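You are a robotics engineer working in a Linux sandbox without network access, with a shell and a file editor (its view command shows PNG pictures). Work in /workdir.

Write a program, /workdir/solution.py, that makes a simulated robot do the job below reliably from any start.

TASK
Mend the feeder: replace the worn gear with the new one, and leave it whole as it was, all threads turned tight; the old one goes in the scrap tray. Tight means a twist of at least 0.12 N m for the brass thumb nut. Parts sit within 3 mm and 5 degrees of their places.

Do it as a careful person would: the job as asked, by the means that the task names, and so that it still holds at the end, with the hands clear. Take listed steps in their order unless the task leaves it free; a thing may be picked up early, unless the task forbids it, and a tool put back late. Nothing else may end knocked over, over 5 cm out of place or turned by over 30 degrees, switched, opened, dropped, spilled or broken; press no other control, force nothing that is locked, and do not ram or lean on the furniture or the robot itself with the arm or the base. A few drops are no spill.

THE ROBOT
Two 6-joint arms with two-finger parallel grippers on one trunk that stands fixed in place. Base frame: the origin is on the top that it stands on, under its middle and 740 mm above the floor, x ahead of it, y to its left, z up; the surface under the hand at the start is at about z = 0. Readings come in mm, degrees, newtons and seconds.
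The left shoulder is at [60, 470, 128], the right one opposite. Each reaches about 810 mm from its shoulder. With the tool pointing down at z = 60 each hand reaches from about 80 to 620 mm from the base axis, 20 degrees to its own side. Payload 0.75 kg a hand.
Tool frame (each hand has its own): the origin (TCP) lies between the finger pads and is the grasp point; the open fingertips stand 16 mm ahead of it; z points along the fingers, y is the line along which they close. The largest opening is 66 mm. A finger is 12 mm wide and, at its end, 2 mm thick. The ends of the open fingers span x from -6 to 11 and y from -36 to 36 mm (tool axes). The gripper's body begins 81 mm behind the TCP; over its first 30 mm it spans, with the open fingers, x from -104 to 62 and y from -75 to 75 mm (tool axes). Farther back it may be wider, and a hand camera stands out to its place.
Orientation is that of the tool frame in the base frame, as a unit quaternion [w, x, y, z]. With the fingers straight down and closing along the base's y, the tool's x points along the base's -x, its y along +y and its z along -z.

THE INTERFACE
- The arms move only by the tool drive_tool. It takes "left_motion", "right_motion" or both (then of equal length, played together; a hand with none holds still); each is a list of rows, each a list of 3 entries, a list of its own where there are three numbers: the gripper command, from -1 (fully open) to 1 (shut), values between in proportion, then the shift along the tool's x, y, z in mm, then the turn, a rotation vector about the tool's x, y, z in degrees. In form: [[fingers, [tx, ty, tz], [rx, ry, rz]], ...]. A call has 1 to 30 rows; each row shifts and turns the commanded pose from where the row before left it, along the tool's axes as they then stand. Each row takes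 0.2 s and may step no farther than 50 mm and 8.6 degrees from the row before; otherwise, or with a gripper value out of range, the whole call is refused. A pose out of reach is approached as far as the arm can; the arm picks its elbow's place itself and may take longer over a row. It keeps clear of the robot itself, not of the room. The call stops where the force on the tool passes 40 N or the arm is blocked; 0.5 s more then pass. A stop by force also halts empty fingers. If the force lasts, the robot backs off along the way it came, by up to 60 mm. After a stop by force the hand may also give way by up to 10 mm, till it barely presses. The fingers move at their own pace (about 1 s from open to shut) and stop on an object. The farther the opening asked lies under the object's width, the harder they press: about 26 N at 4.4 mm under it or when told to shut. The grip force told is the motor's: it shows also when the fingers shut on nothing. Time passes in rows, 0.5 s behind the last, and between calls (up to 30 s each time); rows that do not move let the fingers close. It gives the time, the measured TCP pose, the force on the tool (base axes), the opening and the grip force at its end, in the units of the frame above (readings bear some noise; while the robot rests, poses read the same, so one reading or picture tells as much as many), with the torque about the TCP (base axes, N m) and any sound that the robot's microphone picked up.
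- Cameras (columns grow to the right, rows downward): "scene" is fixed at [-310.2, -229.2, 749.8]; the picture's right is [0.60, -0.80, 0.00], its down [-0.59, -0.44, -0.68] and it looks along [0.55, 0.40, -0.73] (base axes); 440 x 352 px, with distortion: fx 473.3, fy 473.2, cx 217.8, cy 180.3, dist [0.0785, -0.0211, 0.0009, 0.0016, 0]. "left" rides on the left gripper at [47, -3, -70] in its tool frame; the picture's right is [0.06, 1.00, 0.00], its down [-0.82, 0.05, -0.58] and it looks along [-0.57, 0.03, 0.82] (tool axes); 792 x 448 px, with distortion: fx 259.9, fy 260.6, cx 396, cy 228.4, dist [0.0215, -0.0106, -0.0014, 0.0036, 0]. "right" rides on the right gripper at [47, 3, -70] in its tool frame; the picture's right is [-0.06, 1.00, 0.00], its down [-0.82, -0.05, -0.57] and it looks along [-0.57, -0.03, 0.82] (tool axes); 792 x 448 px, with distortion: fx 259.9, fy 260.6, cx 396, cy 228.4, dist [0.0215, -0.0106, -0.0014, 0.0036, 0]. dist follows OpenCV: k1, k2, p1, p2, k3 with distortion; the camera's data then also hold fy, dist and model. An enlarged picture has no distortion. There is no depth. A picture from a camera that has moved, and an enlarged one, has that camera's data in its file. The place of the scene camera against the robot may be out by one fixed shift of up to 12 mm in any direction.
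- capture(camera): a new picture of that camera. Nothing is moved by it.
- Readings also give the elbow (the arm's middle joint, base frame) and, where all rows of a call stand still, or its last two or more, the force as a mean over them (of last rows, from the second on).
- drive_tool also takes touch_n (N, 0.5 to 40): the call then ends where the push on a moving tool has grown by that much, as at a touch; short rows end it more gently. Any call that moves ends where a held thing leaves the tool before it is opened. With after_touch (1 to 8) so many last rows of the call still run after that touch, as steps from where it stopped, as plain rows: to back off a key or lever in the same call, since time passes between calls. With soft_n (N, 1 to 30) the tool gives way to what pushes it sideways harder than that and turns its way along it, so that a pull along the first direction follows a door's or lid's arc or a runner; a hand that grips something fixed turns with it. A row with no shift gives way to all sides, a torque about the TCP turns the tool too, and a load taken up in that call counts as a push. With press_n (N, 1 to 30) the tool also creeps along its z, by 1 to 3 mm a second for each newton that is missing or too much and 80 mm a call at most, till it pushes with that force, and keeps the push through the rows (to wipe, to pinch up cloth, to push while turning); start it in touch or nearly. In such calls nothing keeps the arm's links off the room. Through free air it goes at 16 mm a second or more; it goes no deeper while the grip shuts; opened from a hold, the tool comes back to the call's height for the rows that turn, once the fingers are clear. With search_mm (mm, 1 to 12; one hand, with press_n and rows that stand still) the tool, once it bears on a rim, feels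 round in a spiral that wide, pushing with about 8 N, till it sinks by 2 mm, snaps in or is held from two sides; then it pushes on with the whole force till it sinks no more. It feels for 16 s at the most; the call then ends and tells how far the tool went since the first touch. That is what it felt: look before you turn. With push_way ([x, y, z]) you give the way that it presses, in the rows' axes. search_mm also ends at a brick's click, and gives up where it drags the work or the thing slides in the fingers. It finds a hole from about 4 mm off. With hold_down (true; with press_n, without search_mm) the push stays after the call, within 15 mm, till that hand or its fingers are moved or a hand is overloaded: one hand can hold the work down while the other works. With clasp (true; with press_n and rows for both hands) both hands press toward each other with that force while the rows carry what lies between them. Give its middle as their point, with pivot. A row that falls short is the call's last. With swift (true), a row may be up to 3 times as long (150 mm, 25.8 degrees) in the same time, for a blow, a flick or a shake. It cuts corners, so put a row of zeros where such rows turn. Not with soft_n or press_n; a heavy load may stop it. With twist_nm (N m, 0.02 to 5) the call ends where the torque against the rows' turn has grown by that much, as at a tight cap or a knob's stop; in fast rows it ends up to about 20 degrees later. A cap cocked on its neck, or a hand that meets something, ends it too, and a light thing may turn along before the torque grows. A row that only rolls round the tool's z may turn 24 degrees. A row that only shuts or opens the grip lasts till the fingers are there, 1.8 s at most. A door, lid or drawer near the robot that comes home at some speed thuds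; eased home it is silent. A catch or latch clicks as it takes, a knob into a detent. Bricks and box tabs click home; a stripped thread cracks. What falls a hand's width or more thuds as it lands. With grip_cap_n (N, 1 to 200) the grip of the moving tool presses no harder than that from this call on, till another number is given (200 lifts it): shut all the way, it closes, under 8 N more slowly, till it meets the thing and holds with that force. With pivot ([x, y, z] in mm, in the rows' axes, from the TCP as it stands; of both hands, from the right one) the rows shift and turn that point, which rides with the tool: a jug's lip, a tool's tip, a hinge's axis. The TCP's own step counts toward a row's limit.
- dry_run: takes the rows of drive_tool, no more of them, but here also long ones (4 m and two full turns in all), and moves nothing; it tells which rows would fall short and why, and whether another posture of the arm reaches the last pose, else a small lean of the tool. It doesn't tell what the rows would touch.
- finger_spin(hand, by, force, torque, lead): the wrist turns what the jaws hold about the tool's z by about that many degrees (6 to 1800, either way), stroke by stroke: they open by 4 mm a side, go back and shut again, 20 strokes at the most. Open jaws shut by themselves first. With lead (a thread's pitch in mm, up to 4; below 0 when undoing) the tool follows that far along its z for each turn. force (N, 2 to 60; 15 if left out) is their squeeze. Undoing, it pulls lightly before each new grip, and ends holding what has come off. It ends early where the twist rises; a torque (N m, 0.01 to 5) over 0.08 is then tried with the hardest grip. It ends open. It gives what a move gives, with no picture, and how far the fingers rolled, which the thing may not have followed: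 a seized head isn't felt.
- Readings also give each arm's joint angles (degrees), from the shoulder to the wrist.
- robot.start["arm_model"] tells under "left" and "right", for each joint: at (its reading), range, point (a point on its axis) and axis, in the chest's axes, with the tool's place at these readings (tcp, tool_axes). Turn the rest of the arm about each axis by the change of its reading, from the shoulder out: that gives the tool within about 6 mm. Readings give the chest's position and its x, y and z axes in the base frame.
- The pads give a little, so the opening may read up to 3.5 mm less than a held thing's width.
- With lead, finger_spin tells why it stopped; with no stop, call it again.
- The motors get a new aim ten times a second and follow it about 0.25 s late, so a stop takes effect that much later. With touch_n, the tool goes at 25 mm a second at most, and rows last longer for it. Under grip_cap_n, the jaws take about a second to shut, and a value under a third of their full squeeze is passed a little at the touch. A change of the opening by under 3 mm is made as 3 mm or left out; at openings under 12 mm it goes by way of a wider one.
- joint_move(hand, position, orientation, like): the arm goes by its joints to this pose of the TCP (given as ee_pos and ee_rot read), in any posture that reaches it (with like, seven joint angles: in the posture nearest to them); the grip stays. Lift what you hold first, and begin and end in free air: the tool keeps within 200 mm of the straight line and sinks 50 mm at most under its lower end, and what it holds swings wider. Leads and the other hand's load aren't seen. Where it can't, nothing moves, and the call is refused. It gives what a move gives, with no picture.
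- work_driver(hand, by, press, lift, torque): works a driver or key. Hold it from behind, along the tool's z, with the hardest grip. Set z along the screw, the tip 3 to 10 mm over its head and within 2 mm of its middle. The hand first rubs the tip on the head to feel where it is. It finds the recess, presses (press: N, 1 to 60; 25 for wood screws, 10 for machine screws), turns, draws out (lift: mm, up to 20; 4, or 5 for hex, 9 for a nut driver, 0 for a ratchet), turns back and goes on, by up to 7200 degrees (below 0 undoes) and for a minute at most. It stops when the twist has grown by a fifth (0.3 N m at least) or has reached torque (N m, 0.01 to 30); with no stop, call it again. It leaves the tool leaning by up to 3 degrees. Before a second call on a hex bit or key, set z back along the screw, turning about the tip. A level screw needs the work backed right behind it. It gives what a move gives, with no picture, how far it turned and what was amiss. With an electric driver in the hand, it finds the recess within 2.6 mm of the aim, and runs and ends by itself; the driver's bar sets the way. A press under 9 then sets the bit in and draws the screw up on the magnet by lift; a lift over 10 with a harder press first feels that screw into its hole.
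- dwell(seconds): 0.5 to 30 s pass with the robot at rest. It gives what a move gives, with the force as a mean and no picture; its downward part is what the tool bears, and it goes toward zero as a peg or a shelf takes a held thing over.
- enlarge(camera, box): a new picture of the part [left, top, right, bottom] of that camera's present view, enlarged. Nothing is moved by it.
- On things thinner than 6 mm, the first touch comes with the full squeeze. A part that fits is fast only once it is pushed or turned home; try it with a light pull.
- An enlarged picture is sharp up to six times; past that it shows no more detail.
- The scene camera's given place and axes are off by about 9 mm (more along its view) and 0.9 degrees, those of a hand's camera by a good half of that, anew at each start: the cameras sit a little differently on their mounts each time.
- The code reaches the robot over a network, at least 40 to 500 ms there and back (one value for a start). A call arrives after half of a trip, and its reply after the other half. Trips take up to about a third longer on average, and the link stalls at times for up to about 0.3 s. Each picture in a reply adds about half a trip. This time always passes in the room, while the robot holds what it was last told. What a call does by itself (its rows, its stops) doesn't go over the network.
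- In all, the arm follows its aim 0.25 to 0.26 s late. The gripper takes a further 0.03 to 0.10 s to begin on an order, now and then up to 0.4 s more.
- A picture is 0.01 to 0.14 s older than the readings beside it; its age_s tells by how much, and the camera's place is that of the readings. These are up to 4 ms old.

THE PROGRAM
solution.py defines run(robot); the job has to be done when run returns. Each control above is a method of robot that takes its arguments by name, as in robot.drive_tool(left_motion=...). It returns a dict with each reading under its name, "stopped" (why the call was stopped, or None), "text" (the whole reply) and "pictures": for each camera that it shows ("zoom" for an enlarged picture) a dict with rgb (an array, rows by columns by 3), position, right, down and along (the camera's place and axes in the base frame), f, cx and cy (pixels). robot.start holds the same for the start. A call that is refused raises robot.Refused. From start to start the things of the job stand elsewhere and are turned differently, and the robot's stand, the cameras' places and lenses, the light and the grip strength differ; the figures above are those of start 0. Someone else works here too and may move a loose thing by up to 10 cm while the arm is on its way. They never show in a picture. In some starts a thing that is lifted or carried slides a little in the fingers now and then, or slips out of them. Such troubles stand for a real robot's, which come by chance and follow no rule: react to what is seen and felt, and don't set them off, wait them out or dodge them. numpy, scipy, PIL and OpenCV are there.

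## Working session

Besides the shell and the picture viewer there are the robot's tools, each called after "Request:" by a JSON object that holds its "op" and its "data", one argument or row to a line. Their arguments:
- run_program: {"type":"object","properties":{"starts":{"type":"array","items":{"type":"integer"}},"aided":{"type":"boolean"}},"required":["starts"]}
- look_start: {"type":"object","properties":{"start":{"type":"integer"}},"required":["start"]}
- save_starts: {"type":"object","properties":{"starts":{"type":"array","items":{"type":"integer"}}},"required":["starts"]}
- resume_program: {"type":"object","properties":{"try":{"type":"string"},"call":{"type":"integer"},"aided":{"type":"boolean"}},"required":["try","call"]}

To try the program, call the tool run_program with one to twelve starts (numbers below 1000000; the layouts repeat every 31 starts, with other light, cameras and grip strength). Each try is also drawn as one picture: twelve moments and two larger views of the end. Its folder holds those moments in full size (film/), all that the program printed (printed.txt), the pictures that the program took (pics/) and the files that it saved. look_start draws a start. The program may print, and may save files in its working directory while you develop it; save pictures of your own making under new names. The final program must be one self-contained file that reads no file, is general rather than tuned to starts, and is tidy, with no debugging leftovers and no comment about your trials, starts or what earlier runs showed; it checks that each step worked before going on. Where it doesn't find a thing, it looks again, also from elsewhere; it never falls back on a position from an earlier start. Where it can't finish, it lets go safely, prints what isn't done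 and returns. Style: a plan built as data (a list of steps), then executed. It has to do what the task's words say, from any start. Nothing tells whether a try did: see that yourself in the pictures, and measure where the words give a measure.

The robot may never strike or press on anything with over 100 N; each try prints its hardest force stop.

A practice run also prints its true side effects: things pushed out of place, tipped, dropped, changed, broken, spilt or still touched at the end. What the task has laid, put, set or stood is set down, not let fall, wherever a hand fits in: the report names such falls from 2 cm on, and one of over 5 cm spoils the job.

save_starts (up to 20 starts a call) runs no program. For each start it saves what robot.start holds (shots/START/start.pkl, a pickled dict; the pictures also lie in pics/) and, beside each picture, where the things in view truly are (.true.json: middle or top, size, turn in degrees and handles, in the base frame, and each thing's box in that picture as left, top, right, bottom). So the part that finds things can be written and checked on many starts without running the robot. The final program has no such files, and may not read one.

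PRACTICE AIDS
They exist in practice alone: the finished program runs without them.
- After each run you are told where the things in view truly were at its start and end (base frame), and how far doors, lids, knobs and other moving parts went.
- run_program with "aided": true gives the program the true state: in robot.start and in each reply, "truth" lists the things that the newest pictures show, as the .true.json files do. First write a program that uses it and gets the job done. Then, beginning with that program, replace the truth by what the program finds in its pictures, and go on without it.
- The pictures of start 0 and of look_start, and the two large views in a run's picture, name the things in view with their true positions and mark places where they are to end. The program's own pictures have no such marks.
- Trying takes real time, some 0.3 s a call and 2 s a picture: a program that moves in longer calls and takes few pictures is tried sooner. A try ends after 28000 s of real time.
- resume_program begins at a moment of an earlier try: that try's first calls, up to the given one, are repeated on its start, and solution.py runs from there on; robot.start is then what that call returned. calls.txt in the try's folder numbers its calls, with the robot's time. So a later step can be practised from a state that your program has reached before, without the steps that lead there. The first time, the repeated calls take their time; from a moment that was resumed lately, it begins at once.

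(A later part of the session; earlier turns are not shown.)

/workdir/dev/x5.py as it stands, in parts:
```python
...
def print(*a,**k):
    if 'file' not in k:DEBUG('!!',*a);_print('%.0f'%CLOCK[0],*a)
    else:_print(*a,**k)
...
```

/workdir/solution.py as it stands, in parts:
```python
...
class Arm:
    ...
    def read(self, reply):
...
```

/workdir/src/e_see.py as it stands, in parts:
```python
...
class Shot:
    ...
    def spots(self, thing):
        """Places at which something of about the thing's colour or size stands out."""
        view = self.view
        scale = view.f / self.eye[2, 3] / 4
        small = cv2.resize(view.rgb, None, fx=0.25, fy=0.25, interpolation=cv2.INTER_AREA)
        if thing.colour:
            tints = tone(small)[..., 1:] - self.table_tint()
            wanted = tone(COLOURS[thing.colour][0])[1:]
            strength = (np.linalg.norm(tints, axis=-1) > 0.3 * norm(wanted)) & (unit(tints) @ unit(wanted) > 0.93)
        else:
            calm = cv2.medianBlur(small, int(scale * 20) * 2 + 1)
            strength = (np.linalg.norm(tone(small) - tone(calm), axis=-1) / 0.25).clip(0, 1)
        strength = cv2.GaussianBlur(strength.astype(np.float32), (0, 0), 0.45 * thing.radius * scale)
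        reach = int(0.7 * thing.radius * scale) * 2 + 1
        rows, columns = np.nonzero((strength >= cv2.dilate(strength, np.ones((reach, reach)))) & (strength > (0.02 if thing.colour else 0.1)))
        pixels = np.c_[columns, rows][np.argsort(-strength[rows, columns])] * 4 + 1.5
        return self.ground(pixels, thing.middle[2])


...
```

```bash
cd /workdir; cat src/f_bench.py
```

```text
# ---------------------------------------------------------------- getting about and looking

TRAVEL = 165.0                      # height of the TCP on its ways
OVERVIEW = 300.0
OVERVIEW_PLACES = [(30, 250), (190, 290), (150, 100)]
PERCHES = [(x, y, 58) for x in (-26, 0, 26) for y in (-16, 16)] + [(x, 0, 86) for x in (-28, 0, 28)]
SLOPE = 0.36                        # how far a standing leaflet leans back for each mm of height


class Bench:
    """Both arms, the things on the table, and the ways between them."""

    def __init__(self, robot):
        self.arms = [Arm(robot, side) for side in ("left", "right")]
        self.things = {thing.name: thing for thing in make_things()}
        self.feeder, self.tray = self.things["feeder"], self.things["scrap tray"]
        for thing in self.things.values():
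            if thing.seat is not None and thing.name != "new gear":
                thing.on, thing.local = self.feeder, thing.seat
        self.chart, self.shots, self.assemblies = Chart(), [], {}
        self.retries = 0                # of the present step; each looks from a little elsewhere
        self.troubles = Trouble, robot.Refused, np.linalg.LinAlgError

    def placed(self):
        return [t for t in self.things.values() if t.local is not None and (t.on is not self.feeder or self.found)]

    @property
    def found(self):
        return self.feeder.local is not None

    # ---- ways

    def front(self, y):
        """The x of whatever stands on the table beyond the feeder, as the leaflet may."""
        return self.chart.front(y, self.feeder.pose[0, 3] + 85)

    def beyond(self, pose):
        return self.found and pose[0, 3] > self.front(pose[1, 3])

    def clearance(self, tool):
        """How far the hand's body stays from the table, the mast, the arms' bases, the feeder and the leaflet."""
        x, y, z = apply(tool, HAND).T
        posts = [(0, 0, 22, 1000), (0, 0, 52, 70)]
        posts += [(*arm.shoulder[:2], radius, top) for arm in self.arms for radius, top in ((125, 45), (80, 200))]
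        gaps = [z + 15, x + SLOPE * z + 60]
        if self.found:
            gaps.append(self.front(y) + SLOPE * z - x)
            if tool[2, 3] < 60:
                gaps.append(np.full(len(x), self.assembly().distance(apply(inv(self.feeder.pose) @ tool, HAND))))
        gaps += [np.maximum(np.hypot(x - px, y - py) - radius, z - top) for px, py, radius, top in posts]
        return float(np.min(gaps))

    def finger_room(self, thing, tool, opening):
        """How far the open fingers stay from all else on their last way to a loose thing."""
        points = np.vstack([apply(tool @ shift(z=-back), finger_points(opening)) for back in (0, 25, 50)])
        shapes = {self.feeder: self.assembly(), self.tray: TRAY_WALLS}
        return min(shapes.get(other, other.shape).distance(apply(inv(other.pose), points))
                   for other in self.placed() if other.on is None and other is not thing)

    def in_tray(self, thing):
        return thing.on is None and np.abs((inv(self.tray.pose) @ thing.centre)[:3, 3] / [48, 38, 22]).max() < 1

    def cost(self, arm, tool):
        """How awkward a pose is for an arm; infinite if it cannot come down to it from above."""
        joints = arm.posture(tool)
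        if joints is None or arm.posture(shift(z=max(0, 140 - tool[2, 3])) @ tool) is None:
            return np.inf
        return 3 * max(0, 22 - self.clearance(tool)) + 0.05 * abs(joints[5]) + max(0, abs(joints[5]) - 150)

    def travel(self, arm, goal):
        """Up, across round the mast, and down to the goal; the other arm makes way first."""
        for other in self.arms:
            if other is not arm and other.sign * other.pose[1, 3] < 370:
                self.go_home(other)
        self.cross(arm, goal)

    def squeeze(self, arm, tool):
        """By how much a hand on its way, with what it holds, comes too near the mast or the leaflet."""
        load = [apply(arm.held.local, arm.held.shape.corners)] if arm.held else []
        x, y, z = apply(tool, np.vstack([HAND, *load])).T
        leaflet = (self.front(y) + SLOPE * z - x).min() if self.found else np.inf
        return 2 * max(0, 34 - np.hypot(x, y).min()) + max(0, 15 - leaflet)

    def cross(self, arm, goal):
        ends = [arm.above(T, TRAVEL - T[2, 3]) for T in (arm.pose, goal)]
        first, last = (T if arm.posture(plumb(T)) is None else plumb(T) for T in ends)
        x, y, z = (first[:3, 3] + last[:3, 3]) / 2
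        vias = [(max(x, out), arm.sign * max(arm.sign * y, 60), z) for out in (170, 220)]
        vias += [(170, T[1, 3], z) for T in (first, last)]
        least, best = np.inf, None
        for way in [[]] + [[frame(via, T[:3, :3]) for T in (first, last)] for via in vias]:
            route = [ends[0], first, *way, last, ends[1], goal]
            try:
                path = arm.line(route, 35)
            except Trouble:
                continue
            squeeze = sum(self.squeeze(arm, arm.forward(joints + arm.bias)[0]) for joints in path)
            if squeeze + 0.1 * len(path) < least:
                least, best = squeeze + 0.1 * len(path), route
            if not squeeze:
                break
        if best is None:
            raise Trouble("a place is out of reach")
        DEBUG("    route", least, len(best), goal[:3, 3]) if least > 8 else 0
        arm.move(*best, speed=35)

    def go_home(self, arm):
        self.cross(arm, shift(200, 400 * arm.sign, OVERVIEW) @ DOWN)

    def unfold(self, arm):
        """Rise over the leaflet, leaning the tool outward where the reach is short, and go home."""
        pose = arm.pose
        outward = unit(np.cross(pose[:3, 3] - arm.shoulder, [0, 0, 1]))
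        raised = [shift(*pose[:2, 3], max(pose[2, 3], OVERVIEW)) @ turn(*(outward * angle)) @ frame(rot=pose[:3, :3])
                  for angle in range(0, 60, 5)]
        arm.move(next((goal for goal in raised if arm.posture(goal) is not None), pose))
        arm.move(shift(200, 400 * arm.sign, OVERVIEW) @ DOWN)

    def hidden(self, eye, point):
        """How many of eight points round a point beside the feeder are hidden by it."""
        if not self.found or point[2] > 30:
            return 0
        eye, *points = apply(inv(self.feeder.pose), [eye[:3, 3], *(point + np.c_[circle(12, n=8), np.full(8, 8)])])
        return (self.assembly().hit(eye, points - eye)[0] < 1).sum()

    def watch(self, arm, point, height):
        """Go where the hand's camera sees this point from that much above it."""
        options = []
        height += 8 * self.retries
        for yaw in range(12 * self.retries % 30, 360, 30):
            for back in (0.2, 0.35, 0.5, 0.7):
                tool = shift(*point) @ turn(z=yaw) @ shift(-back * (height + 70) + 47, 0, height) @ DOWN
                options.append((self.cost(arm, tool) + 40 * back + 10 * self.hidden(tool @ arm.camera, point), tool))
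        cost, tool = min(options, key=lambda option: option[0])
        if np.isfinite(cost):
            self.travel(arm, tool)
        return np.isfinite(cost)

    def nearest_arm(self, pose):
        return min(self.arms, key=lambda arm: norm(pose[:2, 3] - arm.shoulder[:2]))

    # ---- looking

    def assembly(self):
        """The feeder with the parts that are on it, as one shape."""
        parts = tuple(thing for thing in self.things.values() if thing.on is self.feeder)
        if parts not in self.assemblies:
            self.assemblies[parts] = joined([(FEEDER, np.eye(4))] + [(part.shape, part.seat) for part in parts])
        return self.assemblies[parts]

    def scenery(self, shot, leave_out=()):
        """The fingers and the known things as (shape, pose) in a shot's frame; the hollow tray is a backdrop."""
        world, tool = inv(shot.eye), inv(shot.arm.camera)
        scenery = [(shot.fingers, tool)]
        for thing in self.placed():
            if thing not in leave_out and thing.on is shot.arm:
                scenery.append((thing.shape, tool @ thing.local))
            elif thing not in leave_out and thing.on not in self.arms:
                scenery.append((thing.shape, world @ thing.pose @ shift(z=-26 * (thing is self.tray))))
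        return scenery

    def search_feeder(self, shot, guess, slack):
        """The feeder's pose in a shot, from a guess that may be off by slack (mm) and by several degrees."""
        parts = [thing for thing in self.things.values() if thing.on is self.feeder]
        others, deck = self.scenery(shot, [self.feeder, *parts]), shift(z=60)
        best, middles = (guess, 0.0), [guess]
        for tilts in ([(0, 0)], circle(4, n=4), circle(8, n=8)):
            guesses = [middle @ deck @ turn(x, y, yaw) @ inv(deck)
                       for middle in middles for x, y in tilts for yaw in range(-8, 9, 4)]
            fit = shot.view.locate(self.assembly(), guesses, slack, [10, 10, 10, 5, 5, 8], others, deck, 3)
            best = max(best, fit, key=lambda fit: fit[1])
            if best[1] > 0.7:
                break
            middles = [guess, frame(best[0][:3, 3], guess[:3, :3])]
        return best[0]

    def look_at_feeder(self, arm, slack=0.0):
        """Measure where the feeder stands; it may be off by slack (mm)."""
        feeder, was = self.feeder, self.feeder.local
        shot = Shot.of(arm, apply(was, FEEDER.corners), slack + 3)
        seen = inv(arm.eye) @ level(was, 0)
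        if slack:
            seen = self.search_feeder(shot, seen, slack)
            feeder.local = arm.eye @ seen
        seen, share, covariance = shot.view.fit(FEEDER, seen, [5, 5, 3, 1.5, 1.5, 3], self.scenery(shot, [feeder]),
                                                about=shift(z=60))
        DEBUG("  feeder", slack, share, twist(inv(was) @ arm.eye @ seen), "at", (arm.eye @ seen)[:3, 3], KEEP(shot, feeder, seen))
        feeder.local = was
        if share < (0.55 if slack else 0.72):
            if slack:
                raise Lost(feeder)
            return self.look_at_feeder(arm, 20)
        learn_bias(arm, seen, covariance)
        feeder.local = arm.eye @ seen
        return shot

    def look_at(self, arm, thing, slack, shot=None):
        """Measure where a thing stands; it may be off by slack (mm)."""
        if thing is self.feeder:
            return self.look_at_feeder(arm, slack)
        shot = shot or Shot.of(arm, apply(thing.pose, thing.shape.corners), slack + 3)
        angles = np.linspace(-0.5, 0.5, 5) * slack if thing.period or 20 < lean(thing.pose) < 160 else [0]
        about = inv(thing.pose) @ shift(*thing.centre[:3, 3])
        guesses = [inv(arm.eye) @ thing.pose @ about @ turn(z=angle) @ inv(about) for angle in angles]
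        terms = [5, 5, 5, 1, 1, 5], self.scenery(shot, [thing]), about
        seen, share, _ = sharpen(shot.view, thing.shape, shot.view.locate(thing.shape, guesses, slack, *terms), *terms)
        DEBUG("  " + thing.name, slack, share, twist(inv(thing.pose) @ arm.eye @ seen), "at", (arm.eye @ seen)[:3, 3], KEEP(shot, thing, seen))
        if share < (0.6 if slack > 10 else 0.4):
            raise Lost(thing)
        if not thing.period:
            seen = seen @ turn(z=-heading(inv(thing.pose) @ arm.eye @ seen))
        thing.put(thing.on, arm.eye @ seen)
        return shot

    def look_in_hand(self, arm):
        """Measure how the held thing sits between the fingers."""
        thing = arm.held
        shot = Shot.of(arm, apply(thing.pose, thing.shape.corners), 6)
        pads = inv(thing.local) @ shift(z=12)
        guess, spread, others = inv(arm.camera) @ thing.local, [2, 0.4, 2, 0.7, 3, 0.7], self.scenery(shot, [thing])
        guess = recede(guess, thing, -thing.farther)
        fit = shot.view.fit(thing.shape, guess, spread, others, (20, 12, 8, 5, 3, 2.5), about=pads)
        if fit[1] < 0.7:
            guesses = [guess @ pads @ turn(y=angle) @ inv(pads) for angle in range(-20, 21, 5)]
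            fit = max(fit, shot.view.locate(thing.shape, guesses, 6, spread, others, pads), key=lambda fit: fit[1])
        seen, share, _ = sharpen(shot.view, thing.shape, fit, spread, others, pads)
        if not thing.period:
            seen = seen @ turn(z=-heading(inv(guess) @ seen))
        seen = recede(seen, thing, thing.farther)
        DEBUG("  in hand", thing.name, share, twist(shift(z=-12) @ arm.camera @ seen @ pads), KEEP(shot, thing, seen))
        if share > 0.35:
            thing.local = arm.camera @ seen
        return share > 0.35

    def overlook(self, offset=(0, 0)):
        """Take pictures of the whole work area from above."""
        self.shots = []
        for arm in self.arms:
            for x, y in np.add(OVERVIEW_PLACES, offset):
                self.travel(arm, shift(x, y * arm.sign, OVERVIEW) @ DOWN)
                if not arm.held and arm.asked < WIDEST:
                    arm.grip(WIDEST)
                self.shots.append(Shot(arm, [198, 0, 594, 224]))
                DEBUG("  overview", KEEP(self.shots[-1], None, None))
            arm.table_tint = commonest_tint([shot for shot in self.shots if shot.arm is arm])

    def match(self, shot, thing, spot, slack, rest, tilt=3, yaw=0.0, keep=1):
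        """How well a picture shows the thing lying so near a spot, how much of its outline agrees, and its pose."""
        shape = self.assembly() if thing is self.feeder else thing.shape
        others = self.scenery(shot, [thing] + [part for part in self.things.values() if part.on is thing])
        view, about = shot.view, inv(rest.pose) @ shift(*rest.centre)
        period = 360 if rest.angle % 180 else thing.period
        yaws = yaw + np.arange(0, period or 1, 12 if thing.period else 20)
        for slack, keep in ((slack, keep), (0.15 * thing.radius + 2, 1)):
            guesses = [inv(shot.eye) @ shift(*spot) @ turn(z=yaw) @ rest.pose for yaw in yaws]
            seen, share, _ = view.locate(shape, guesses, slack, [10, 10, 10, tilt, tilt, 8], others, about, keep)
            spot = shot.ground(view.project(apply(seen, thing.middle)), spot[2] + rest.centre[2]) - rest.centre
            yaws = heading(shot.eye @ seen @ inv(rest.pose)) + np.array([-6, 0, 6] if period else [0])
        shown, whole = (view.outline(shape, seen, hiding)[3].sum() for hiding in (others, ()))
        seen_part = view.inside(view.project(apply(seen, shape.corners))).mean() * min(1, 1.5 * shown / (whole + 1))
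        return share * seen_part ** 0.5, (2 * share - 1) * shown, shot.eye @ seen

    def likeliest(self, thing, matches):
        """The poses of the best matches; those beyond the bare table, where the leaflet stands, come last."""
        poses = []
        for score, _, pose in sorted(matches, key=lambda match: -match[0]):
            if score > 0.55 and (thing is self.feeder or all(apart(pose, better) > 25 for better in poses)):
                DEBUG("  sighting", thing.name, score, pose[:3, 3], heading(pose), lean(pose))
                poses.append(pose)
        return sorted(poses[:5], key=self.beyond)

    def sightings(self, thing, rests):
        """Poses in which the overview pictures may show a thing."""
        known = [other for other in self.placed() if other not in (thing, self.tray)]
        matches = []
        for shot in self.shots:
            eye = shot.eye[:3, 3]
            for x, y, z in shot.spots(thing)[:3 if thing.colour else 20]:
                sight = unit([x, y, z] - eye)
                hidden = any(norm(np.cross(other.centre[:3, 3] - eye, sight)) < min(other.radius + 6, 30) for other in known)
                if not (hidden and thing.seat is not None) and -90 < x < 420 and abs(y) < 480:
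                    matches += [self.match(shot, thing, (x, y, 0), 0.7 * thing.radius + 4, rest) for rest in rests]
            shot.view.coarse.clear()
        return self.likeliest(thing, matches)

    def sightings_on_feeder(self, thing):
        """Poses in which a part may lie loose on top of the feeder."""
        thing.local = None
        arm = self.nearest_arm(self.feeder.pose)
        if not self.watch(arm, self.feeder.centre[:3, 3], 170):
            return []
        shot = self.look_at_feeder(arm, 25)
        return self.likeliest(thing, [self.match(shot, thing, spot, 18, rest, 12)
                                      for spot in apply(self.feeder.pose, PERCHES) for rest in thing.distinct])

    def identify(self, arm, thing, slack):
        """Tell how a loose thing lies; it may be off by slack (mm)."""
        shot = Shot.of(arm, [thing.centre[:3, 3]], thing.radius + slack)
        tilt, yaw = 12 if thing.spot[2] > 30 else 3, heading(thing.pose @ inv(thing.rest_in(thing.pose).pose))
        matches = [self.match(shot, thing, thing.spot, reach, rest, tilt, yaw, 3)
                   for rest in thing.distinct for reach in (slack, slack / 3)]
        score, _, pose = max(matches, key=lambda match: (match[0] > 0.55, match[1]))
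        DEBUG("  identify", thing.name, np.array([m[:2] for m in matches]).T.ravel(), pose[:3, 3], lean(pose), KEEP(shot, thing, inv(arm.eye) @ pose))
        if score <= (0.75 if self.beyond(pose) else 0.55):
            raise Lost(thing)
        thing.put(None, thing.trued(pose))
        self.look_at(arm, thing, 3, shot)

    def confirm(self, thing, pose):
        """Go and look from two distances whether the thing lies about there; a drawing of it does not agree."""
        thing.put(None, pose)
        arm = self.nearest_arm(pose)
        try:
            if not self.watch(arm, thing.centre[:3, 3], 150):
                return False
            self.look_at_feeder(arm, 40) if thing is self.feeder else self.identify(arm, thing, 36)
            if thing.seat is None:
                return True
            before, ceiling = thing.centre, 100 if apart(thing.centre, self.feeder.pose) < 70 else 20
            if not (-10 < thing.spot[2] < ceiling + 6 and self.watch(arm, before[:3, 3], 100)):
                return False
            shot = self.look_at(arm, thing, 10)
        except Lost:
            return False
        agrees = norm((thing.centre - before)[:3, 3]) < 8 and -10 < thing.spot[2] < ceiling
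        if thing.mark:
            thing.put(None, arm.eye @ right_way_up(shot.view, thing, inv(arm.eye) @ thing.pose))
        return agrees

    def on_its_peg(self, thing):
        """Go and look whether a part that was last known over its peg is on it."""
        if thing.seat is None or thing.local is None or apart(thing.pose, self.feeder.pose @ thing.seat) > 12:
            return False
        arm, seat = self.nearest_arm(thing.pose), self.feeder.pose @ thing.seat
        thing.on, thing.local = None, None
        if not self.watch(arm, seat[:3, 3], 90):
            return False
        self.look_at_feeder(arm, 25)
        thing.on, thing.local = self.feeder, thing.seat
        try:
            self.look_at(arm, thing, 12)
        except Lost:
            return False
        return apart(thing.local, thing.seat) < 4

    def find(self, thing, fresh=True):
        """Look for a thing all over the work area, and again from other places."""
        if self.on_its_peg(thing):
            return
        searches = [lambda: self.sightings(thing, thing.rests[:1])]
        if thing.seat is not None:
            searches += [lambda: self.sightings(thing, thing.distinct[1:]), lambda: self.sightings_on_feeder(thing)]
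        for offset in ((0, 0), (40, -40), (-30, 40)):
            thing.on, thing.local = None, None
            if fresh or any(offset):
                self.overlook(offset)
            if any(self.confirm(thing, pose) for search in searches for pose in search()):
                thing.found_at = thing.pose
                return self.redraw_chart()
        thing.local = None
        raise Trouble(f"the {thing.name} cannot be found")

    def redraw_chart(self):
        for shot in self.shots:
            self.chart.note(shot, self.scenery(shot))
        self.chart.from_above = self.chart.bare.copy()

    def room_for(self, thing, poses):
        """For each pose on the table, how far the bare top reaches round the held thing and the open fingers."""
        taken = [apply(other.pose, np.vstack([other.shape.points[::7], other.middle + np.c_[circle(24), np.zeros(32)]]))
                 for other in self.placed() if other.on is None]
        hand = apply(thing.stance @ inv(thing.local), np.vstack([rim(-9, 9, -24, 24, 0), HAND]))
        footprint = np.vstack([apply(thing.stance, thing.shape.points), hand[hand[:, 2] < 35]])
        room, gaps = self.chart.room(np.vstack(taken)), np.inf
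        for point in np.unique(np.round(footprint[:, :2] / 3), axis=0) * 3:
            gaps = np.minimum(gaps, room[self.chart.cells(poses[:, :2, :2] @ point + poses[:, :2, 3])])
        return gaps

    def free_place(self, thing, arms):
        """A bare place on the table for the held thing where all these arms reach it, or None."""
        grid = [point for point in self.chart.points[::3, ::3].reshape(-1, 3)
                if all(190 < norm(point[:2] - arm.shoulder[:2]) < 545 for arm in arms)]
        poses = np.array([frame(point, spin[:3, :3]) for spin in (turn(z=yaw) for yaw in range(0, 360, 30)) for point in grid])
        gaps = self.room_for(thing, poses)
        poses, gaps = poses[gaps > 5], gaps[gaps > 5]
        distances = np.linalg.norm(poses[:, :3, 3] - self.feeder.pose[:3, 3], axis=1)
        awkward = 2 * (20 - gaps).clip(0) + (115 - distances).clip(0) + 0.04 * distances
        awkward += 0.15 * (np.abs(poses[:, 0, 3] - 165) - 55).clip(0)    # away from the table's edge and the leaflet
        least, best = np.inf, None
        for index in np.argsort(awkward):
            tool = poses[index] @ thing.stance @ inv(thing.local)
            if awkward[index] < least and self.clearance(tool) > 5:
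                cost = awkward[index] + self.cost(thing.on, tool)
                least, best = (cost, poses[index]) if cost < least else (least, best)
        DEBUG("  place", thing.name, least, best is not None and (best[:2, 3], heading(best)))
        return best
```

```bash
cd /workdir; sed -n 1,270p src/g_job.py
```

```text
# ---------------------------------------------------------------- the steps of the job

THREAD = 5.5                        # turns, and mm, from a nut's seat to the end of its thread
NUT_OPENING = 29.5
TIGHT = 0.12 + 0.08                 # N m as read: the twist asked for and the wrist's own friction
FIRM = 0.26                         # N m as read: where the tightening stops
ASKEW = 15.0                        # degrees by which the feeder may stay turned
ASIDES = [(0, 0)] * 3 + [(0.8, 0), (-0.8, 0), (0, 0), (0, 0.7), (0, -0.7), (1.5, 0), (-1.5, 0)]


class Job(Bench):

    def calibrate(self):
        """Learn where each camera sits on its hand and how much the joints stick."""
        for arm in self.arms:
            self.unfold(arm)
        for arm in self.arms:
            for yaw in (0, -60, 60, 120):
                self.travel(arm, shift(150, 170 * arm.sign, OVERVIEW) @ turn(z=yaw * arm.sign) @ DOWN)
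                if calibrate_camera(arm):
                    break
            else:
                raise Trouble(f"the {arm.side} camera does not show the fingers")
            arm.measure_friction()

    def survey(self):
        """Find the feeder, the tray, the new gear and the bare parts of the table."""
        if not self.found:
            self.find(self.feeder)
        for arm in self.arms:
            if self.watch(arm, self.feeder.centre[:3, 3], 130):
                self.look_at_feeder(arm, 50)
        self.redraw_chart()
        self.find(self.tray, fresh=False)
        self.find(self.things["new gear"], fresh=False)

    # ---- taking up and setting down

    def close_in(self, arm, goal, **tolerances):
        if norm(arm.settle(goal, **tolerances)[:3]) > 8:
            raise Trouble(f"something is in the {arm.side} hand's way")

    def approach(self, arm, target, goal):
        """Come to 20 mm short of goal(), measuring the target's place on the way."""
        self.travel(arm, arm.short_of(goal(), 60))
        self.look_at(arm, target, 25)
        arm.move(arm.short_of(goal(), 24), speed=8)
        self.close_in(arm, arm.short_of(goal(), 20), across=1.5, along=4, tries=3)
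        self.look_at(arm, target, 0 if target is self.feeder else 6)

    def best_grip(self, arm, thing):
        """The least awkward way for an arm to take a thing, as (cost, grip, opening, release)."""
        pose, seated = thing.pose, thing.on is self.feeder
        rest, options = thing.rest_in(pose), []
        for grip in thing.grips(pose) if rest.angle == 0 else ():
            later = self.cost(arm, self.feeder.pose @ thing.seat @ grip) if thing.period else 0
            options.append((min(later, 300), grip, thing.pinch + (12 if seated else 16), None))
        for grip, release in () if seated else thing.makeshifts(rest):
            options.append((100 + min(lean(release @ inv(grip)), 150) + 0.3 * lean(pose @ grip @ DOWN), grip, rest.width + 11, release))
        best = np.inf, None, None, None
        for cost, grip, opening, release in sorted(options, key=lambda option: option[0]):
            tool = pose @ grip
            if cost < best[0]:
                cost += self.cost(arm, tool) + 50 * sum(
                    abs(tool[:3, 1] @ failed[:3, 1]) > 0.77 and lean(inv(tool) @ failed) < 10
                    for failed in thing.failed_grips if apart(tool, failed) < 20)
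            if cost < best[0] and not seated:
                cost += 25 * max(0, 7 - self.finger_room(thing, tool, opening))
            if cost < best[0]:
                best = cost, grip, opening, release
        return best

    def best_arm(self, thing, handicaps):
        costs = {arm: self.best_grip(arm, thing)[0] + min(handicaps[arm], 1000) for arm in self.arms}
        arm = min(costs, key=lambda arm: costs[arm] + 0.2 * norm(thing.pose[:2, 3] - arm.shoulder[:2]))
        if not np.isfinite(costs[arm]):
            raise Trouble(f"no arm reaches the {thing.name}")
        return arm

    def seize(self, arm, thing):
        """Shut the fingers on a thing where it is. Gives the pose aimed at, the grip and the release."""
        seated = thing.on is self.feeder
        _, grip, opening, release = self.best_grip(arm, thing)
        goal = lambda: (thing.pose if seated else thing.trued(thing.pose)) @ grip
        DEBUG("  grip cost", _, "slant", lean(goal() @ DOWN), "rest", thing.rest_in(thing.pose).angle, "to", release is not None and lean(release @ inv(grip)), "room", self.finger_room(thing, goal(), opening))
        thing.failed_grips.append(goal())
        arm.grip(opening)
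        self.approach(arm, thing.on or thing, goal)
        self.close_in(arm, goal() @ shift(z=-17), across=1.2, along=4, tries=4)
        arm.move(goal(), speed=4)
        miss = arm.settle(goal(), across=1.0, along=1.5)
        DEBUG("  take", thing.name, miss, arm.push)
        if norm(miss[:2]) > (2.5 if release is None else 4.5) or abs(miss[2]) > 4:
            raise Trouble(f"the fingers do not get round the {thing.name}")
        arm.grip(0)
        DEBUG("  opening", arm.opening)
        if arm.opening < EMPTY or release is None and abs(arm.opening - thing.pinch) > 2.5:
            raise Lost(thing, "is not between the fingers")
        return goal(), grip, release

    def take(self, arm, thing):
        """Grip a thing and lift it clear."""
        height = thing.peg + 8 if thing.on is self.feeder else 6
        self.note_held(arm, thing, *self.seize(arm, thing))
        arm.rise(height, speed=3)
        self.lift_off(arm)

    def note_held(self, arm, thing, goal, grip, release=None):
        """Reckon how a thing sits in fingers that were meant to shut at the goal."""
        if not thing.period and release is None:
            grip = thing.grip @ shift(*(grip[:3, :3].T @ (grip - thing.grip)[:3, 3]))
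        x, _, z = (inv(arm.pose) @ goal)[:3, 3]
        thing.on, thing.local, arm.held = arm, shift(x, 0, z) @ inv(grip), thing
        thing.release, thing.farther, thing.failed_grips = release, 0.0, []

    def lift_off(self, arm):
        arm.move(arm.short_of(arm.pose, 20 if arm.held.release is None else 50), speed=8)
        if arm.held.release is None and not self.look_in_hand(arm):
            raise Trouble(f"the {arm.held.name} does not sit well in the fingers")

    def let_go(self, arm, on, opening):
        """Open the fingers, draw them off and see where the thing stays."""
        thing = arm.held
        arm.ease()
        thing.put(on, thing.pose)
        arm.grip(opening)
        arm.move(arm.pose @ shift(z=-22), speed=5)
        if on:
            self.look_at_feeder(arm)
        if thing.release is None:
            self.look_at(arm, thing, 5)
        elif not self.confirm(thing, thing.pose):
            raise Lost(thing)

    def set_down(self, arm, place):
        """Stand the held thing on what is at this place."""
        thing = arm.held
        if thing.release is None:
            self.look_in_hand(arm)
        goal = place @ thing.stance @ inv(thing.local)
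        arm.move(shift(z=14) @ goal, speed=10)
        arm.settle(shift(z=8) @ goal, across=3, along=4, tries=2)
        if not arm.lower(arm.pose[2, 3] - goal[2, 3] + 15):
            raise Trouble(f"nothing bears the {thing.name}")
        DEBUG("  down", thing.name, thing.spot, lean(thing.pose))
        self.let_go(arm, None, arm.opening + 16)

    def park(self, arm, arms):
        """Stand the held thing on a bare part of the table, after a fresh look at it."""
        thing = arm.held
        for _ in range(4):
            place = self.free_place(thing, arms)
            if place is None:
                break
            tool = place @ thing.stance @ inv(thing.local)
            self.travel(arm, arm.above(plumb(tool), 70))
            shot = Shot.of(arm, apply(place @ thing.stance, thing.shape.corners), 30)
            self.chart.note(shot, self.scenery(shot))
            DEBUG("  room", self.room_for(thing, place[None])[0], KEEP(shot, None, None))
            if self.room_for(thing, place[None])[0] > 0:
                return self.set_down(arm, place)
        self.overlook()
        self.redraw_chart()
        raise Trouble(f"there is no free place for the {thing.name}")

    def hold(self, thing, target):
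        """Get a thing upright into a hand that reaches the target with it, by way of the table if need be."""
        fitness = {arm: self.reach(arm, thing, target) for arm in self.arms}
        able = [arm for arm in self.arms if np.isfinite(fitness[arm])]
        if not able:
            raise Trouble(f"no arm reaches the place for the {thing.name}")
        for _ in range(6):
            if thing.on is self.feeder and thing.shape is NUT:
                self.unscrew(thing)
            elif thing.on not in self.arms:
                self.take(self.best_arm(thing, fitness), thing)
            if thing.on in able and thing.release is None:
                return thing.on
            self.park(thing.on, [thing.on] if thing.on in able else self.arms)
        raise Trouble(f"the {thing.name} cannot be got into the right hand")

    def reach(self, arm, thing, pose):
        return min(self.cost(arm, pose @ grip) for grip in thing.grips(pose))

    def set_aside(self, thing):
        if thing.on is not None or apart(thing.centre, self.feeder.pose) < 75:
            arm = self.hold(thing, self.feeder.pose @ thing.seat)
            self.park(arm, [arm])

    def scrap(self, thing):
        floor = lambda: level(self.tray.pose, 4)
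        if not self.in_tray(thing):
            arm = self.hold(thing, floor())
            spin = min(range(0, 360, 30), key=lambda spin: self.cost(arm, floor() @ turn(z=spin) @ inv(thing.local)))
            self.travel(arm, arm.above(floor() @ turn(z=spin) @ inv(thing.local), 130))
            self.look_at(arm, self.tray, 25)
            arm.move(shift(z=45) @ floor() @ turn(z=spin) @ inv(thing.local), speed=20)
            self.set_down(arm, floor() @ turn(z=spin))
            self.look_at(arm, self.tray, 5)
        if not self.in_tray(thing):
            raise Trouble(f"the {thing.name} is not in the tray")

    # ---- putting parts on their pegs

    def offset(self, thing, spin=0):
        """How far a part is from its seat."""
        return twist(inv(self.feeder.pose @ thing.seat @ turn(z=spin)) @ thing.pose)

    def over_seat(self, thing, spin, height):
        """The pose of the hand that holds a part so high over its seat."""
        return self.feeder.pose @ thing.seat @ turn(z=spin) @ shift(z=height) @ inv(thing.local)

    def touch_peg(self, arm, spin, aside):
        """Aim the held part's bore at its peg and lower it lightly. Gives its height over the seat."""
        thing = arm.held
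        self.look_in_hand(arm)
        bore = thing.local[:3, 3]
        goal = lambda: self.over_seat(thing, spin, thing.peg + 3) @ shift(*aside)
        arm.move(shift(z=1.5) @ goal(), speed=4)
        for _ in range(3):
            arm.settle(goal(), bore, across=0.45, along=1.5, tilt=0.8, tries=6)
            self.look_at_feeder(arm)
            miss = arm.gap(goal() @ shift(*bore), arm.pose @ shift(*bore))
            DEBUG("  aim", aside, miss)
            if norm(miss[:2]) < 0.6 and miss[2] > -2.5:
                break
        if not arm.lower(self.offset(thing)[2] - thing.peg + 4, force=4, step=1.5):
            arm.lower(max(12, thing.peg + 2), force=6)
        self.look_at_feeder(arm)
        self.look_in_hand(arm)
        DEBUG("  landed", self.offset(thing, spin), arm.push, TRUTH(arm))
        return self.offset(thing)[2]

    def rests_on_peg(self, arm):
        """The peg's height tells the held part's distance from the camera better than its size does."""
        thing = arm.held
        seen = inv(arm.eye) @ thing.pose
        slope = (arm.eye @ recede(seen, thing, 1) - thing.pose)[2, 3]
        farther = np.clip(thing.farther + (thing.peg - self.offset(thing)[2]) / slope, -4, 4)
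        thing.put(arm, arm.eye @ recede(seen, thing, farther - thing.farther))
        thing.farther = farther
        DEBUG("  felt", farther, self.offset(thing))

    def fit(self, thing):
        """Slide a part down its peg and leave it on its seat."""
        if thing.on is not self.feeder or not self.sits_home(thing):
            arm = self.hold(thing, self.feeder.pose @ thing.seat)
            spin = min(range(0, 360, thing.period or 180),
                       key=lambda spin: self.cost(arm, self.over_seat(thing, spin, 0)) + 0.2 * spin * bool(thing.period))
            self.approach(arm, self.feeder, lambda: self.over_seat(thing, spin, thing.peg))
            for aside in ASIDES:
                height = self.touch_peg(arm, spin, aside)
                if height < 3 and norm(self.offset(thing)[:2]) < 3:
                    break
                if height > thing.peg - 3.5:
                    self.rests_on_peg(arm)
                arm.ease()
                arm.rise(thing.peg + 4 - height, speed=3)
            else:
                raise Trouble(f"the {thing.name} does not go onto its peg")
            self.let_go(arm, self.feeder, thing.pinch + 12)
            if not self.sits_home(thing):
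                raise Trouble(f"the {thing.name} does not sit in its place")
        thing.local = thing.seat

    def sits_home(self, thing):
        off = inv(thing.seat) @ thing.local
        DEBUG("  seated", twist(off))
```

```bash
cd /workdir; sed -n 270,530p src/g_job.py; cat dev/xh.py dev/x5.py dev/build.py
```

```text
        DEBUG("  seated", twist(off))
        askew = abs(wrap(heading(off), thing.period)) if thing.period else 0
        return norm(off[:3, 3]) < (2.2 if thing.period else 3) and lean(off) < 4 and askew < 4

    # ---- the nuts

    def sector(self, arm, nut):
        """The widest turn of the hand round a stud, as the headings at its anticlockwise and clockwise ends."""
        stud = (self.feeder.pose @ nut.seat)[:3, 3]
        natural = np.degrees(np.arctan2(*(stud - arm.shoulder)[1::-1]))
        best = run = []
        for yaw in natural + np.arange(-150, 151, 10):
            tool = shift(*stud) @ turn(z=yaw) @ nut.grip
            x, y, _ = apply(tool, HAND).T
            run = run + [yaw] if np.hypot(x, y).min() > min(40, norm(stud[:2]) - 82) else []
            best = max(best, run, key=len)
        return best[-1], best[0]

    def set_height(self, nut, height):
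        nut.on, nut.local = self.feeder, nut.seat @ shift(z=np.clip(height, 0, THREAD))

    def gauge(self, arm, nut):
        """See where the feeder stands and how high a nut is on its stud."""
        reckoned = nut.local
        self.look_at(arm, nut, 5, self.look_at_feeder(arm))
        off, nut.local = self.offset(nut), reckoned
        DEBUG("  nut at", off, "reckoned", self.offset(nut)[2], TRUTH(arm))
        if norm(off[:2]) > 3:
            raise Lost(nut, "is not on its stud")
        if abs(off[2] - self.offset(nut)[2]) > 1.2:
            self.set_height(nut, off[2])
        return off[2]

    def wrench_pose(self, nut, yaw):
        """The hand on a nut, with the fingertips high enough to pass the cover's knob."""
        return shift(*nut.pose[:3, 3]) @ shift(z=max(0, 2.5 - self.offset(nut)[2])) @ turn(z=yaw) @ nut.grip

    def reach_nut(self, arm, nut, yaw):
        """Bring the open fingers round a nut on its stud."""
        arm.grip(NUT_OPENING)
        self.approach(arm, self.feeder, lambda: self.wrench_pose(nut, yaw))
        self.close_in(arm, shift(z=15) @ self.wrench_pose(nut, yaw), across=1.2, along=4, tries=4)
        arm.move(self.wrench_pose(nut, yaw), speed=4)

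    def grip_nut(self, arm, nut, yaw):
        self.gauge(arm, nut)
        if apart(arm.pose, self.wrench_pose(nut, yaw)) > 6:
            raise Trouble(f"the fingers have left the {nut.name}")
        arm.settle(self.wrench_pose(nut, yaw), across=0.7, along=1.5, tilt=0.9, tries=7)
        arm.grip(0)
        DEBUG("  grip", arm.gap(self.wrench_pose(nut, yaw), arm.pose), arm.opening)
        if abs(arm.opening - nut.pinch) > 2.5:
            raise Trouble(f"the fingers missed the {nut.name}")

    def turn_back(self, arm, wrist):
        """Let go of a nut and roll the wrist back to this reading for the next stroke."""
        arm.grip(NUT_OPENING)
        for _ in range(4):
            if (inv(self.feeder.pose) @ arm.pose)[2, 3] - FINGERTIP < 94:
                arm.rise(2)
        arm.roll(arm.sign * (arm.joints[5] - wrist))

    def caught(self, arm):
        """Pull lightly at the held nut to learn whether the thread holds it."""
        nut, height, pushes = arm.held, arm.pose[2, 3], [0.0]
        for _ in range(16):
            arm.nod(-1.5)
            pushes.append(arm.push)
            DEBUG("    pull", arm.pose[2, 3] - height, arm.push)
            if arm.pose[2, 3] > height + 3.5 or np.mean(pushes[-2:]) < -9:
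                break
        self.look_at_feeder(arm)
        self.look_in_hand(arm)
        DEBUG("  pulled", self.offset(nut), arm.push, TRUTH(arm))
        arm.ease()
        return self.offset(nut)[2] < nut.peg + 0.7

    def unscrew(self, nut):
        """Turn a nut off its stud and lift it clear."""
        if nut.on is not self.feeder:
            return
        arm = self.nearest_arm(nut.pose)
        last, first = self.sector(arm, nut)
        self.reach_nut(arm, nut, first)
        for _ in range(int((THREAD + 3) * 360 / (last - first))):
            self.grip_nut(arm, nut, first)
            wrist = arm.joints[5]
            arm.roll(first - last)
            height = self.offset(nut)[2] + (last - first) / 360
            self.set_height(nut, height)
            if height > THREAD + 0.15:
                self.note_held(arm, nut, self.wrench_pose(nut, last), nut.grip)
                if not self.caught(arm):
                    arm.rise(8, speed=4)
                    return self.lift_off(arm)
                self.set_height(nut, THREAD)
            self.turn_back(arm, wrist)
        raise Trouble(f"the {nut.name} does not come off")

    def start_nut(self, nut):
        """Set a nut on its stud and turn it until the thread holds it."""
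        arm = self.hold(nut, self.feeder.pose @ nut.seat)
        first, last = self.sector(arm, nut)
        spin = first - heading(self.feeder.pose)
        self.approach(arm, self.feeder, lambda: self.over_seat(nut, spin, nut.peg))
        for aside in ASIDES:
            self.touch_peg(arm, spin, aside)
            if norm(self.offset(nut)[:2]) > 1.3:
                self.rests_on_peg(arm)
                arm.ease()
                arm.rise(4, speed=3)
                continue
            wrist = arm.joints[5]
            arm.roll(first - last, 12)
            if self.caught(arm):
                self.set_height(nut, THREAD - (first - last) / 360)
                return self.turn_back(arm, wrist)
            arm.rise(3, speed=3)
            arm.roll(last - first)
        raise Trouble(f"the {nut.name} does not catch its thread")

    def wrench(self, arm):
        """Turn on in small steps. Gives the greatest twist, as the mean of two readings in a row."""
        greatest = 0.0
        for _ in range(14):
            before = -arm.torque
            arm.roll(2)
            DEBUG("    tight", arm.joints[5], arm.torque)
            greatest = max(greatest, (before - arm.torque) / 2)
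            if greatest > FIRM:
                break
        return greatest

    def screw_down(self, nut):
        """Run a nut down its stud and turn it tight."""
        if nut.on is not self.feeder:
            self.start_nut(nut)
        arm = min(self.arms, key=lambda arm: apart(arm.pose, nut.pose))
        if apart(arm.pose, nut.pose) > 5 or arm.pose[2, 3] > nut.pose[2, 3] + 30:
            arm = self.nearest_arm(nut.pose)
            self.reach_nut(arm, nut, self.sector(arm, nut)[0])
        first, last = self.sector(arm, nut)
        sweep = first - last - 30
        for _ in range(int((THREAD + 3) * 360 / sweep)):
            self.grip_nut(arm, nut, first)
            height, wrist = self.offset(nut)[2], arm.joints[5]
            stopped = arm.roll(sweep, 24 if height > sweep / 360 + 0.6 else 8, twist_nm=0.08)
            tight = stopped and self.wrench(arm) > TIGHT
            self.set_height(nut, height - abs(arm.joints[5] - wrist) / 360)
            DEBUG("  stroke", abs(arm.joints[5] - wrist), arm.torque, arm.push, self.offset(nut)[2])
            if tight:
                arm.grip(NUT_OPENING)
                arm.rise(16, speed=5)
                if self.gauge(arm, nut) > 1.5:
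                    raise Trouble(f"the {nut.name} sticks before it is down")
                return self.set_height(nut, 0)
            self.turn_back(arm, wrist)
        if self.gauge(arm, nut) > 1.5:
            self.unscrew(nut)
        raise Trouble(f"the {nut.name} does not get tight")

    def straighten(self, handle):
        """Turn the feeder back by a fast part if it has gone round with the nuts."""
        feeder = self.feeder
        angle = heading(inv(feeder.found_at) @ feeder.pose)
        if abs(angle) > ASKEW:
            arm = self.best_arm(handle, dict.fromkeys(self.arms, 0))
            self.seize(arm, handle)
            arm.roll(angle, 4)
            feeder.local = feeder.pose @ turn(z=-angle)
            arm.grip(handle.pinch + 12)
            arm.rise(25, speed=5)
            self.look_at_feeder(arm, 20)
            if abs(heading(inv(feeder.found_at) @ feeder.pose)) > ASKEW:
                raise Trouble("the feeder stands askew")

    # ---- carrying out the plan

    def withdraw(self):
        for arm in self.arms:
            self.go_home(arm)

    def back_off(self, arm):
        """Get a hand out of whatever it is in. It keeps what it holds, but for a nut on its stud."""
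        thing = arm.held
        if thing and thing.shape is NUT and self.found and norm(self.offset(thing)[:2]) < 2 and \
                self.offset(thing)[2] < thing.peg:
            self.set_height(thing, THREAD)
            arm.held = None
        if arm.held is None:
            arm.grip(min(WIDEST, arm.opening + 8) if arm.asked == 0 else arm.asked)
        if arm.pose[2, 3] < TRAVEL - 10:
            arm.move(arm.short_of(arm.pose, 35), speed=4)

    def carry_out(self, action, *names):
        """Do one step, looking for what gets lost and trying again. Gives the last trouble if it fails."""
        trouble, lost = None, []
        for self.retries in range(6):
            try:
                for arm in self.arms if trouble else ():
                    self.back_off(arm)
                while lost:
                    self.find(lost[-1])
                    lost.pop()
                return action(self, *(self.things[name] for name in names))
            except self.troubles as error:
                print(f"Trouble: {error}.")
                trouble = error
                if isinstance(error, Lost) and error.thing not in lost:
                    lost.append(error.thing)
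        return trouble

    def give_up(self):
        """Set down what the hands hold and draw them clear, as far as that can be done."""
        for arm in self.arms:
            for action in (self.back_off, lambda arm: arm.held and self.park(arm, [arm]), self.go_home):
                try:
                    action(arm)
                except self.troubles as error:
                    print(f"Trouble: {error}.")


PLAN = [
    (Job.calibrate,),
    (Job.survey,),
    (Job.unscrew, "first nut"),
    (Job.set_aside, "first nut"),
    (Job.unscrew, "second nut"),
    (Job.set_aside, "second nut"),
    (Job.set_aside, "cover"),
    (Job.set_aside, "lever"),
    (Job.scrap, "worn gear"),
    (Job.fit, "new gear"),
    (Job.fit, "lever"),
    (Job.fit, "cover"),
    (Job.start_nut, "first nut"),
    (Job.screw_down, "first nut"),
    (Job.start_nut, "second nut"),
    (Job.screw_down, "second nut"),
    (Job.straighten, "cover"),
    (Job.withdraw,),
]


def run(robot):
    job = Job(robot)
    for index, step in enumerate(PLAN):
        if job.carry_out(*step):
            job.give_up()
            print("Not done:", "; ".join(" ".join([action.__name__, *names]) for action, *names in PLAN[index:]))
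            return
    print("The feeder is mended.")
import pickle,time,traceback,os,glob
np.set_printoptions(precision=2,suppress=True,linewidth=200)
LOG=[];TRACE=[];STATE={};CLOCK=[0]
OUT=open('debug.txt','w')
def DEBUG(*a):
    print('%.0f'%CLOCK[0],*[('%.2f'%x if isinstance(x,(float,np.floating)) else x) for x in a],file=OUT,flush=True)
def KEEP(shot,thing,seen):
    a=shot.arm
    LOG.append(dict(tag=thing.name if thing else 'overview',t=CLOCK[0],h=a.side,rgb=cv2.imencode('.jpg',shot.view.rgb,[1,96])[1],f=shot.view.f,c=shot.view.centre,cam=a.camera,pose=a.pose,w=a.opening,T=seen,
        things={t.name:inv(a.eye)@t.pose for t in JOB.placed()},held=a.held.name if a.held else None))
    return '#%d'%(len(LOG)-1)
def TRUTH(arm):
    if not AIDED:return ''
    r=arm.robot.capture(camera=arm.side)
    return [(t['name'][-8:],t['centre'],t['yaw'],t['tilt']) for t in r.get('truth',[]) if 'centre' in t and t['centre'][2]>40 and 'leaf' not in t['name']]
class Spy:
    def __init__(s,r):s.r=r;s.start=r.start;s.n=0;s.last=None;s.Refused=r.Refused
    def __getattr__(s,k):
        def f(**kw):
            r=getattr(s.r,k)(**kw);s.n+=1
            if 'clock' in r:
                CLOCK[0]=r['clock'];s.last=r
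                for h in('left','right'):
                    if h+'_motion' in kw:
                        a=JOB.arms[h=='right'];m=kw[h+'_motion']
                        TRACE.append('%d t%.1f %s n%d g%.2f %s p%s q%s F%s T%s w%.1f/%.0f %s'%(s.n,r['clock'],h[0],len(m),m[0][0],np.sum([x[1]+x[2] for x in m],0).round(1).tolist(),r[h+'_ee_pos'],np.array(r[h+'_joint angles'])[JOINTS].tolist(),r[h+'_force'],r[h+'_wrist_torque'],r[h+'_grip_width'],r[h+'_grip_force'],r['stopped'] or ''))
                extra=[l for l in r['text'].split('\n') if not l.startswith(('left_','right_','chest','clock','left joints','right joints')) and l.strip()]
                if extra and k!='capture':DEBUG('    TEXT',' | '.join(extra)[:300])
            return r
        return f
def snapshot(job):
    who=lambda o:None if o is None else o.side if isinstance(o,Arm) else o.name
    return dict(arms=[{k:(who(v) if k=='held' else v) for k,v in vars(a).items() if k not in('robot','lens','limits','stops')} for a in job.arms],
        things={n:(who(t.on),t.local) for n,t in job.things.items()},found=job.feeder.found_at,bare=job.chart.bare.copy(),above=job.chart.from_above.copy())
def restore(job,st):
    who=lambda n:None if n is None else job.things.get(n) or job.arms[n=='right']
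    for a,d in zip(job.arms,st['arms']):d.pop('limits',0);vars(a).update(d);a.held=who(a.held)
    for n,(on,l) in st['things'].items():job.things[n].on=who(on);job.things[n].local=l
    job.chart.bare=st['bare'];job.chart.from_above=st.get('above',st['bare']).copy();job.feeder.found_at=st.get('found',job.feeder.local)
def begin(robot):
    global JOB,AIDED
    AIDED='truth' in robot.start;spy=Spy(robot);first=0;CLOCK[0]=robot.start['clock']
    if robot.start['clock']>1:
        best=None
        for f in glob.glob('/workdir/runs/*/state.pkl'):
            S=pickle.load(open(f,'rb'))
            for i,st in S['steps'].items():
                d=abs(st['clock']-robot.start['clock'])+np.abs(np.array(st['q'])-np.r_[robot.start['left_joint angles'],robot.start['right_joint angles']]).max()
                if best is None or d<best[0]:best=(d,S,i,f)
        d,S,first,f=best;print('resume',f,first,d);spy.start=S['start'];JOB=Job(spy);restore(JOB,S['steps'][first]['job'])
        for a in JOB.arms:a.read(robot.start)
    else:JOB=Job(spy)
    STATE.update(start={k:v for k,v in spy.start.items() if k!='truth'},steps={})
    return spy,JOB,first
def mark(spy,job,i):
    r=spy.dwell(seconds=0.5)
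    STATE['steps'][i]=dict(clock=r['clock'],q=np.r_[r['left_joint angles'],r['right_joint angles']],job=pickle.loads(pickle.dumps(snapshot(job))))
    DEBUG('== step',i,PLAN[i][0].__name__,PLAN[i][1:],'call',spy.n)
def finish():
    open('trace.txt','w').write('\n'.join(TRACE))
    pickle.dump(LOG,open('log.pkl','wb'));pickle.dump(STATE,open('state.pkl','wb'))
_print=print
def print(*a,**k):
    if 'file' not in k:DEBUG('!!',*a);_print('%.0f'%CLOCK[0],*a)
    else:_print(*a,**k)
def run(robot):
  spy,job,first=begin(robot)
  try:
    for i,step in list(enumerate(PLAN))[first:]:
        mark(spy,job,i)
        if job.carry_out(*step):
            job.give_up();print('Not done from',i,step[0].__name__,step[1:]);return
    print('mended')
  except Exception:
    print(traceback.format_exc()[-700:])
  finally:finish()
import glob,sys
parts=sorted(glob.glob('/workdir/src/*.py'))
s=''.join(open(f).read() for f in parts)
for extra in sys.argv[1:]:s+='\n\n'+open(extra).read()
open('/workdir/solution.py','w').write(s)
```

```bash
cd /workdir; sed -i 's/- self.table_tint()/- self.arm.table_tint/' src/e_see.py; cat > dev/lint.py <<'E'
import ast,sys,re,builtins
s=open(sys.argv[1]).read();t=ast.parse(s)
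defs=set();attrs_set=set();attrs_used={};names_used=set();top=set()
for n in ast.walk(t):
    if isinstance(n,(ast.FunctionDef,ast.ClassDef)):defs.add(n.name)
    if isinstance(n,ast.Attribute):
        if isinstance(n.ctx,ast.Store):attrs_set.add(n.attr)
        else:attrs_used.setdefault(n.attr,[]).append(n)
    if isinstance(n,ast.Name):
        (names_used if isinstance(n.ctx,ast.Load) else top).add(n.id)
    if isinstance(n,ast.arg):top.add(n.arg)
    if isinstance(n,ast.ExceptHandler) and n.name:top.add(n.name)
    if isinstance(n,(ast.Import,ast.ImportFrom)):
        for a in n.names:top.add(a.asname or a.name)
print('undefined names',sorted(names_used-top-defs-set(dir(builtins))))
print('unused defs',sorted(d for d in defs if d not in names_used and d not in attrs_used and not d.startswith('__')))
print('unused names',sorted(top-names_used-set(attrs_used)))
print('attrs set, never read',sorted(attrs_set-set(attrs_used)))
import numpy as np,cv2
from scipy.spatial.transform import Rotation
known=set(dir(np))|set(dir(cv2))|set(dir(np.ndarray))|set(dir(Rotation))|set(dir(list))|set(dir(dict))|set(dir(str))|set(dir(np.linalg))
print('attrs unknown',sorted(a for a in attrs_used if a not in attrs_set|defs|known|top))
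for c in [n for n in t.body if isinstance(n,ast.ClassDef)]:
    def own(c):
        o=set()
        for n in ast.walk(c):
            if isinstance(n,ast.FunctionDef):o.add(n.name)
            if isinstance(n,ast.Attribute) and isinstance(n.ctx,ast.Store) and getattr(n.value,'id','')=='self':o.add(n.attr)
        for n in c.body:
            if isinstance(n,ast.Assign):o|={x.id for x in n.targets}
        for b in c.bases:
            for d in t.body:
                if isinstance(d,ast.ClassDef) and d.name==getattr(b,'id',''):o|=own(d)
        return o
    o=own(c)
    bad={n.attr for n in ast.walk(c) if isinstance(n,ast.Attribute) and getattr(n.value,'id','')=='self' and n.attr not in o}
    if bad:print(c.name,'self.',bad)
for f in ast.walk(t):
    if isinstance(f,ast.FunctionDef):
        st={n.id for n in ast.walk(f) if isinstance(n,ast.Name) and isinstance(n.ctx,ast.Store)}|{a.arg for a in f.args.args}
        ld={n.id for n in ast.walk(f) if isinstance(n,ast.Name) and isinstance(n.ctx,ast.Load)}
        if st-ld-{'_','self'}:print('unused in',f.name,st-ld-{'_','self'})
print('long',[i+1 for i,l in enumerate(s.split('\n')) if len(l)>120])
E
python3 dev/build.py; python3 dev/lint.py solution.py; python3 dev/build.py dev/xh.py dev/x5.py
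```

```text
undefined names ['KEEP', 'TRUTH']
unused defs []
unused names []
attrs set, never read []
attrs unknown ['Refused', 'drive_tool', 'enlarge']
long [208, 220, 262, 296, 361, 930, 1222, 1242, 1315, 1338, 1418, 1492, 1518, 1682]
```

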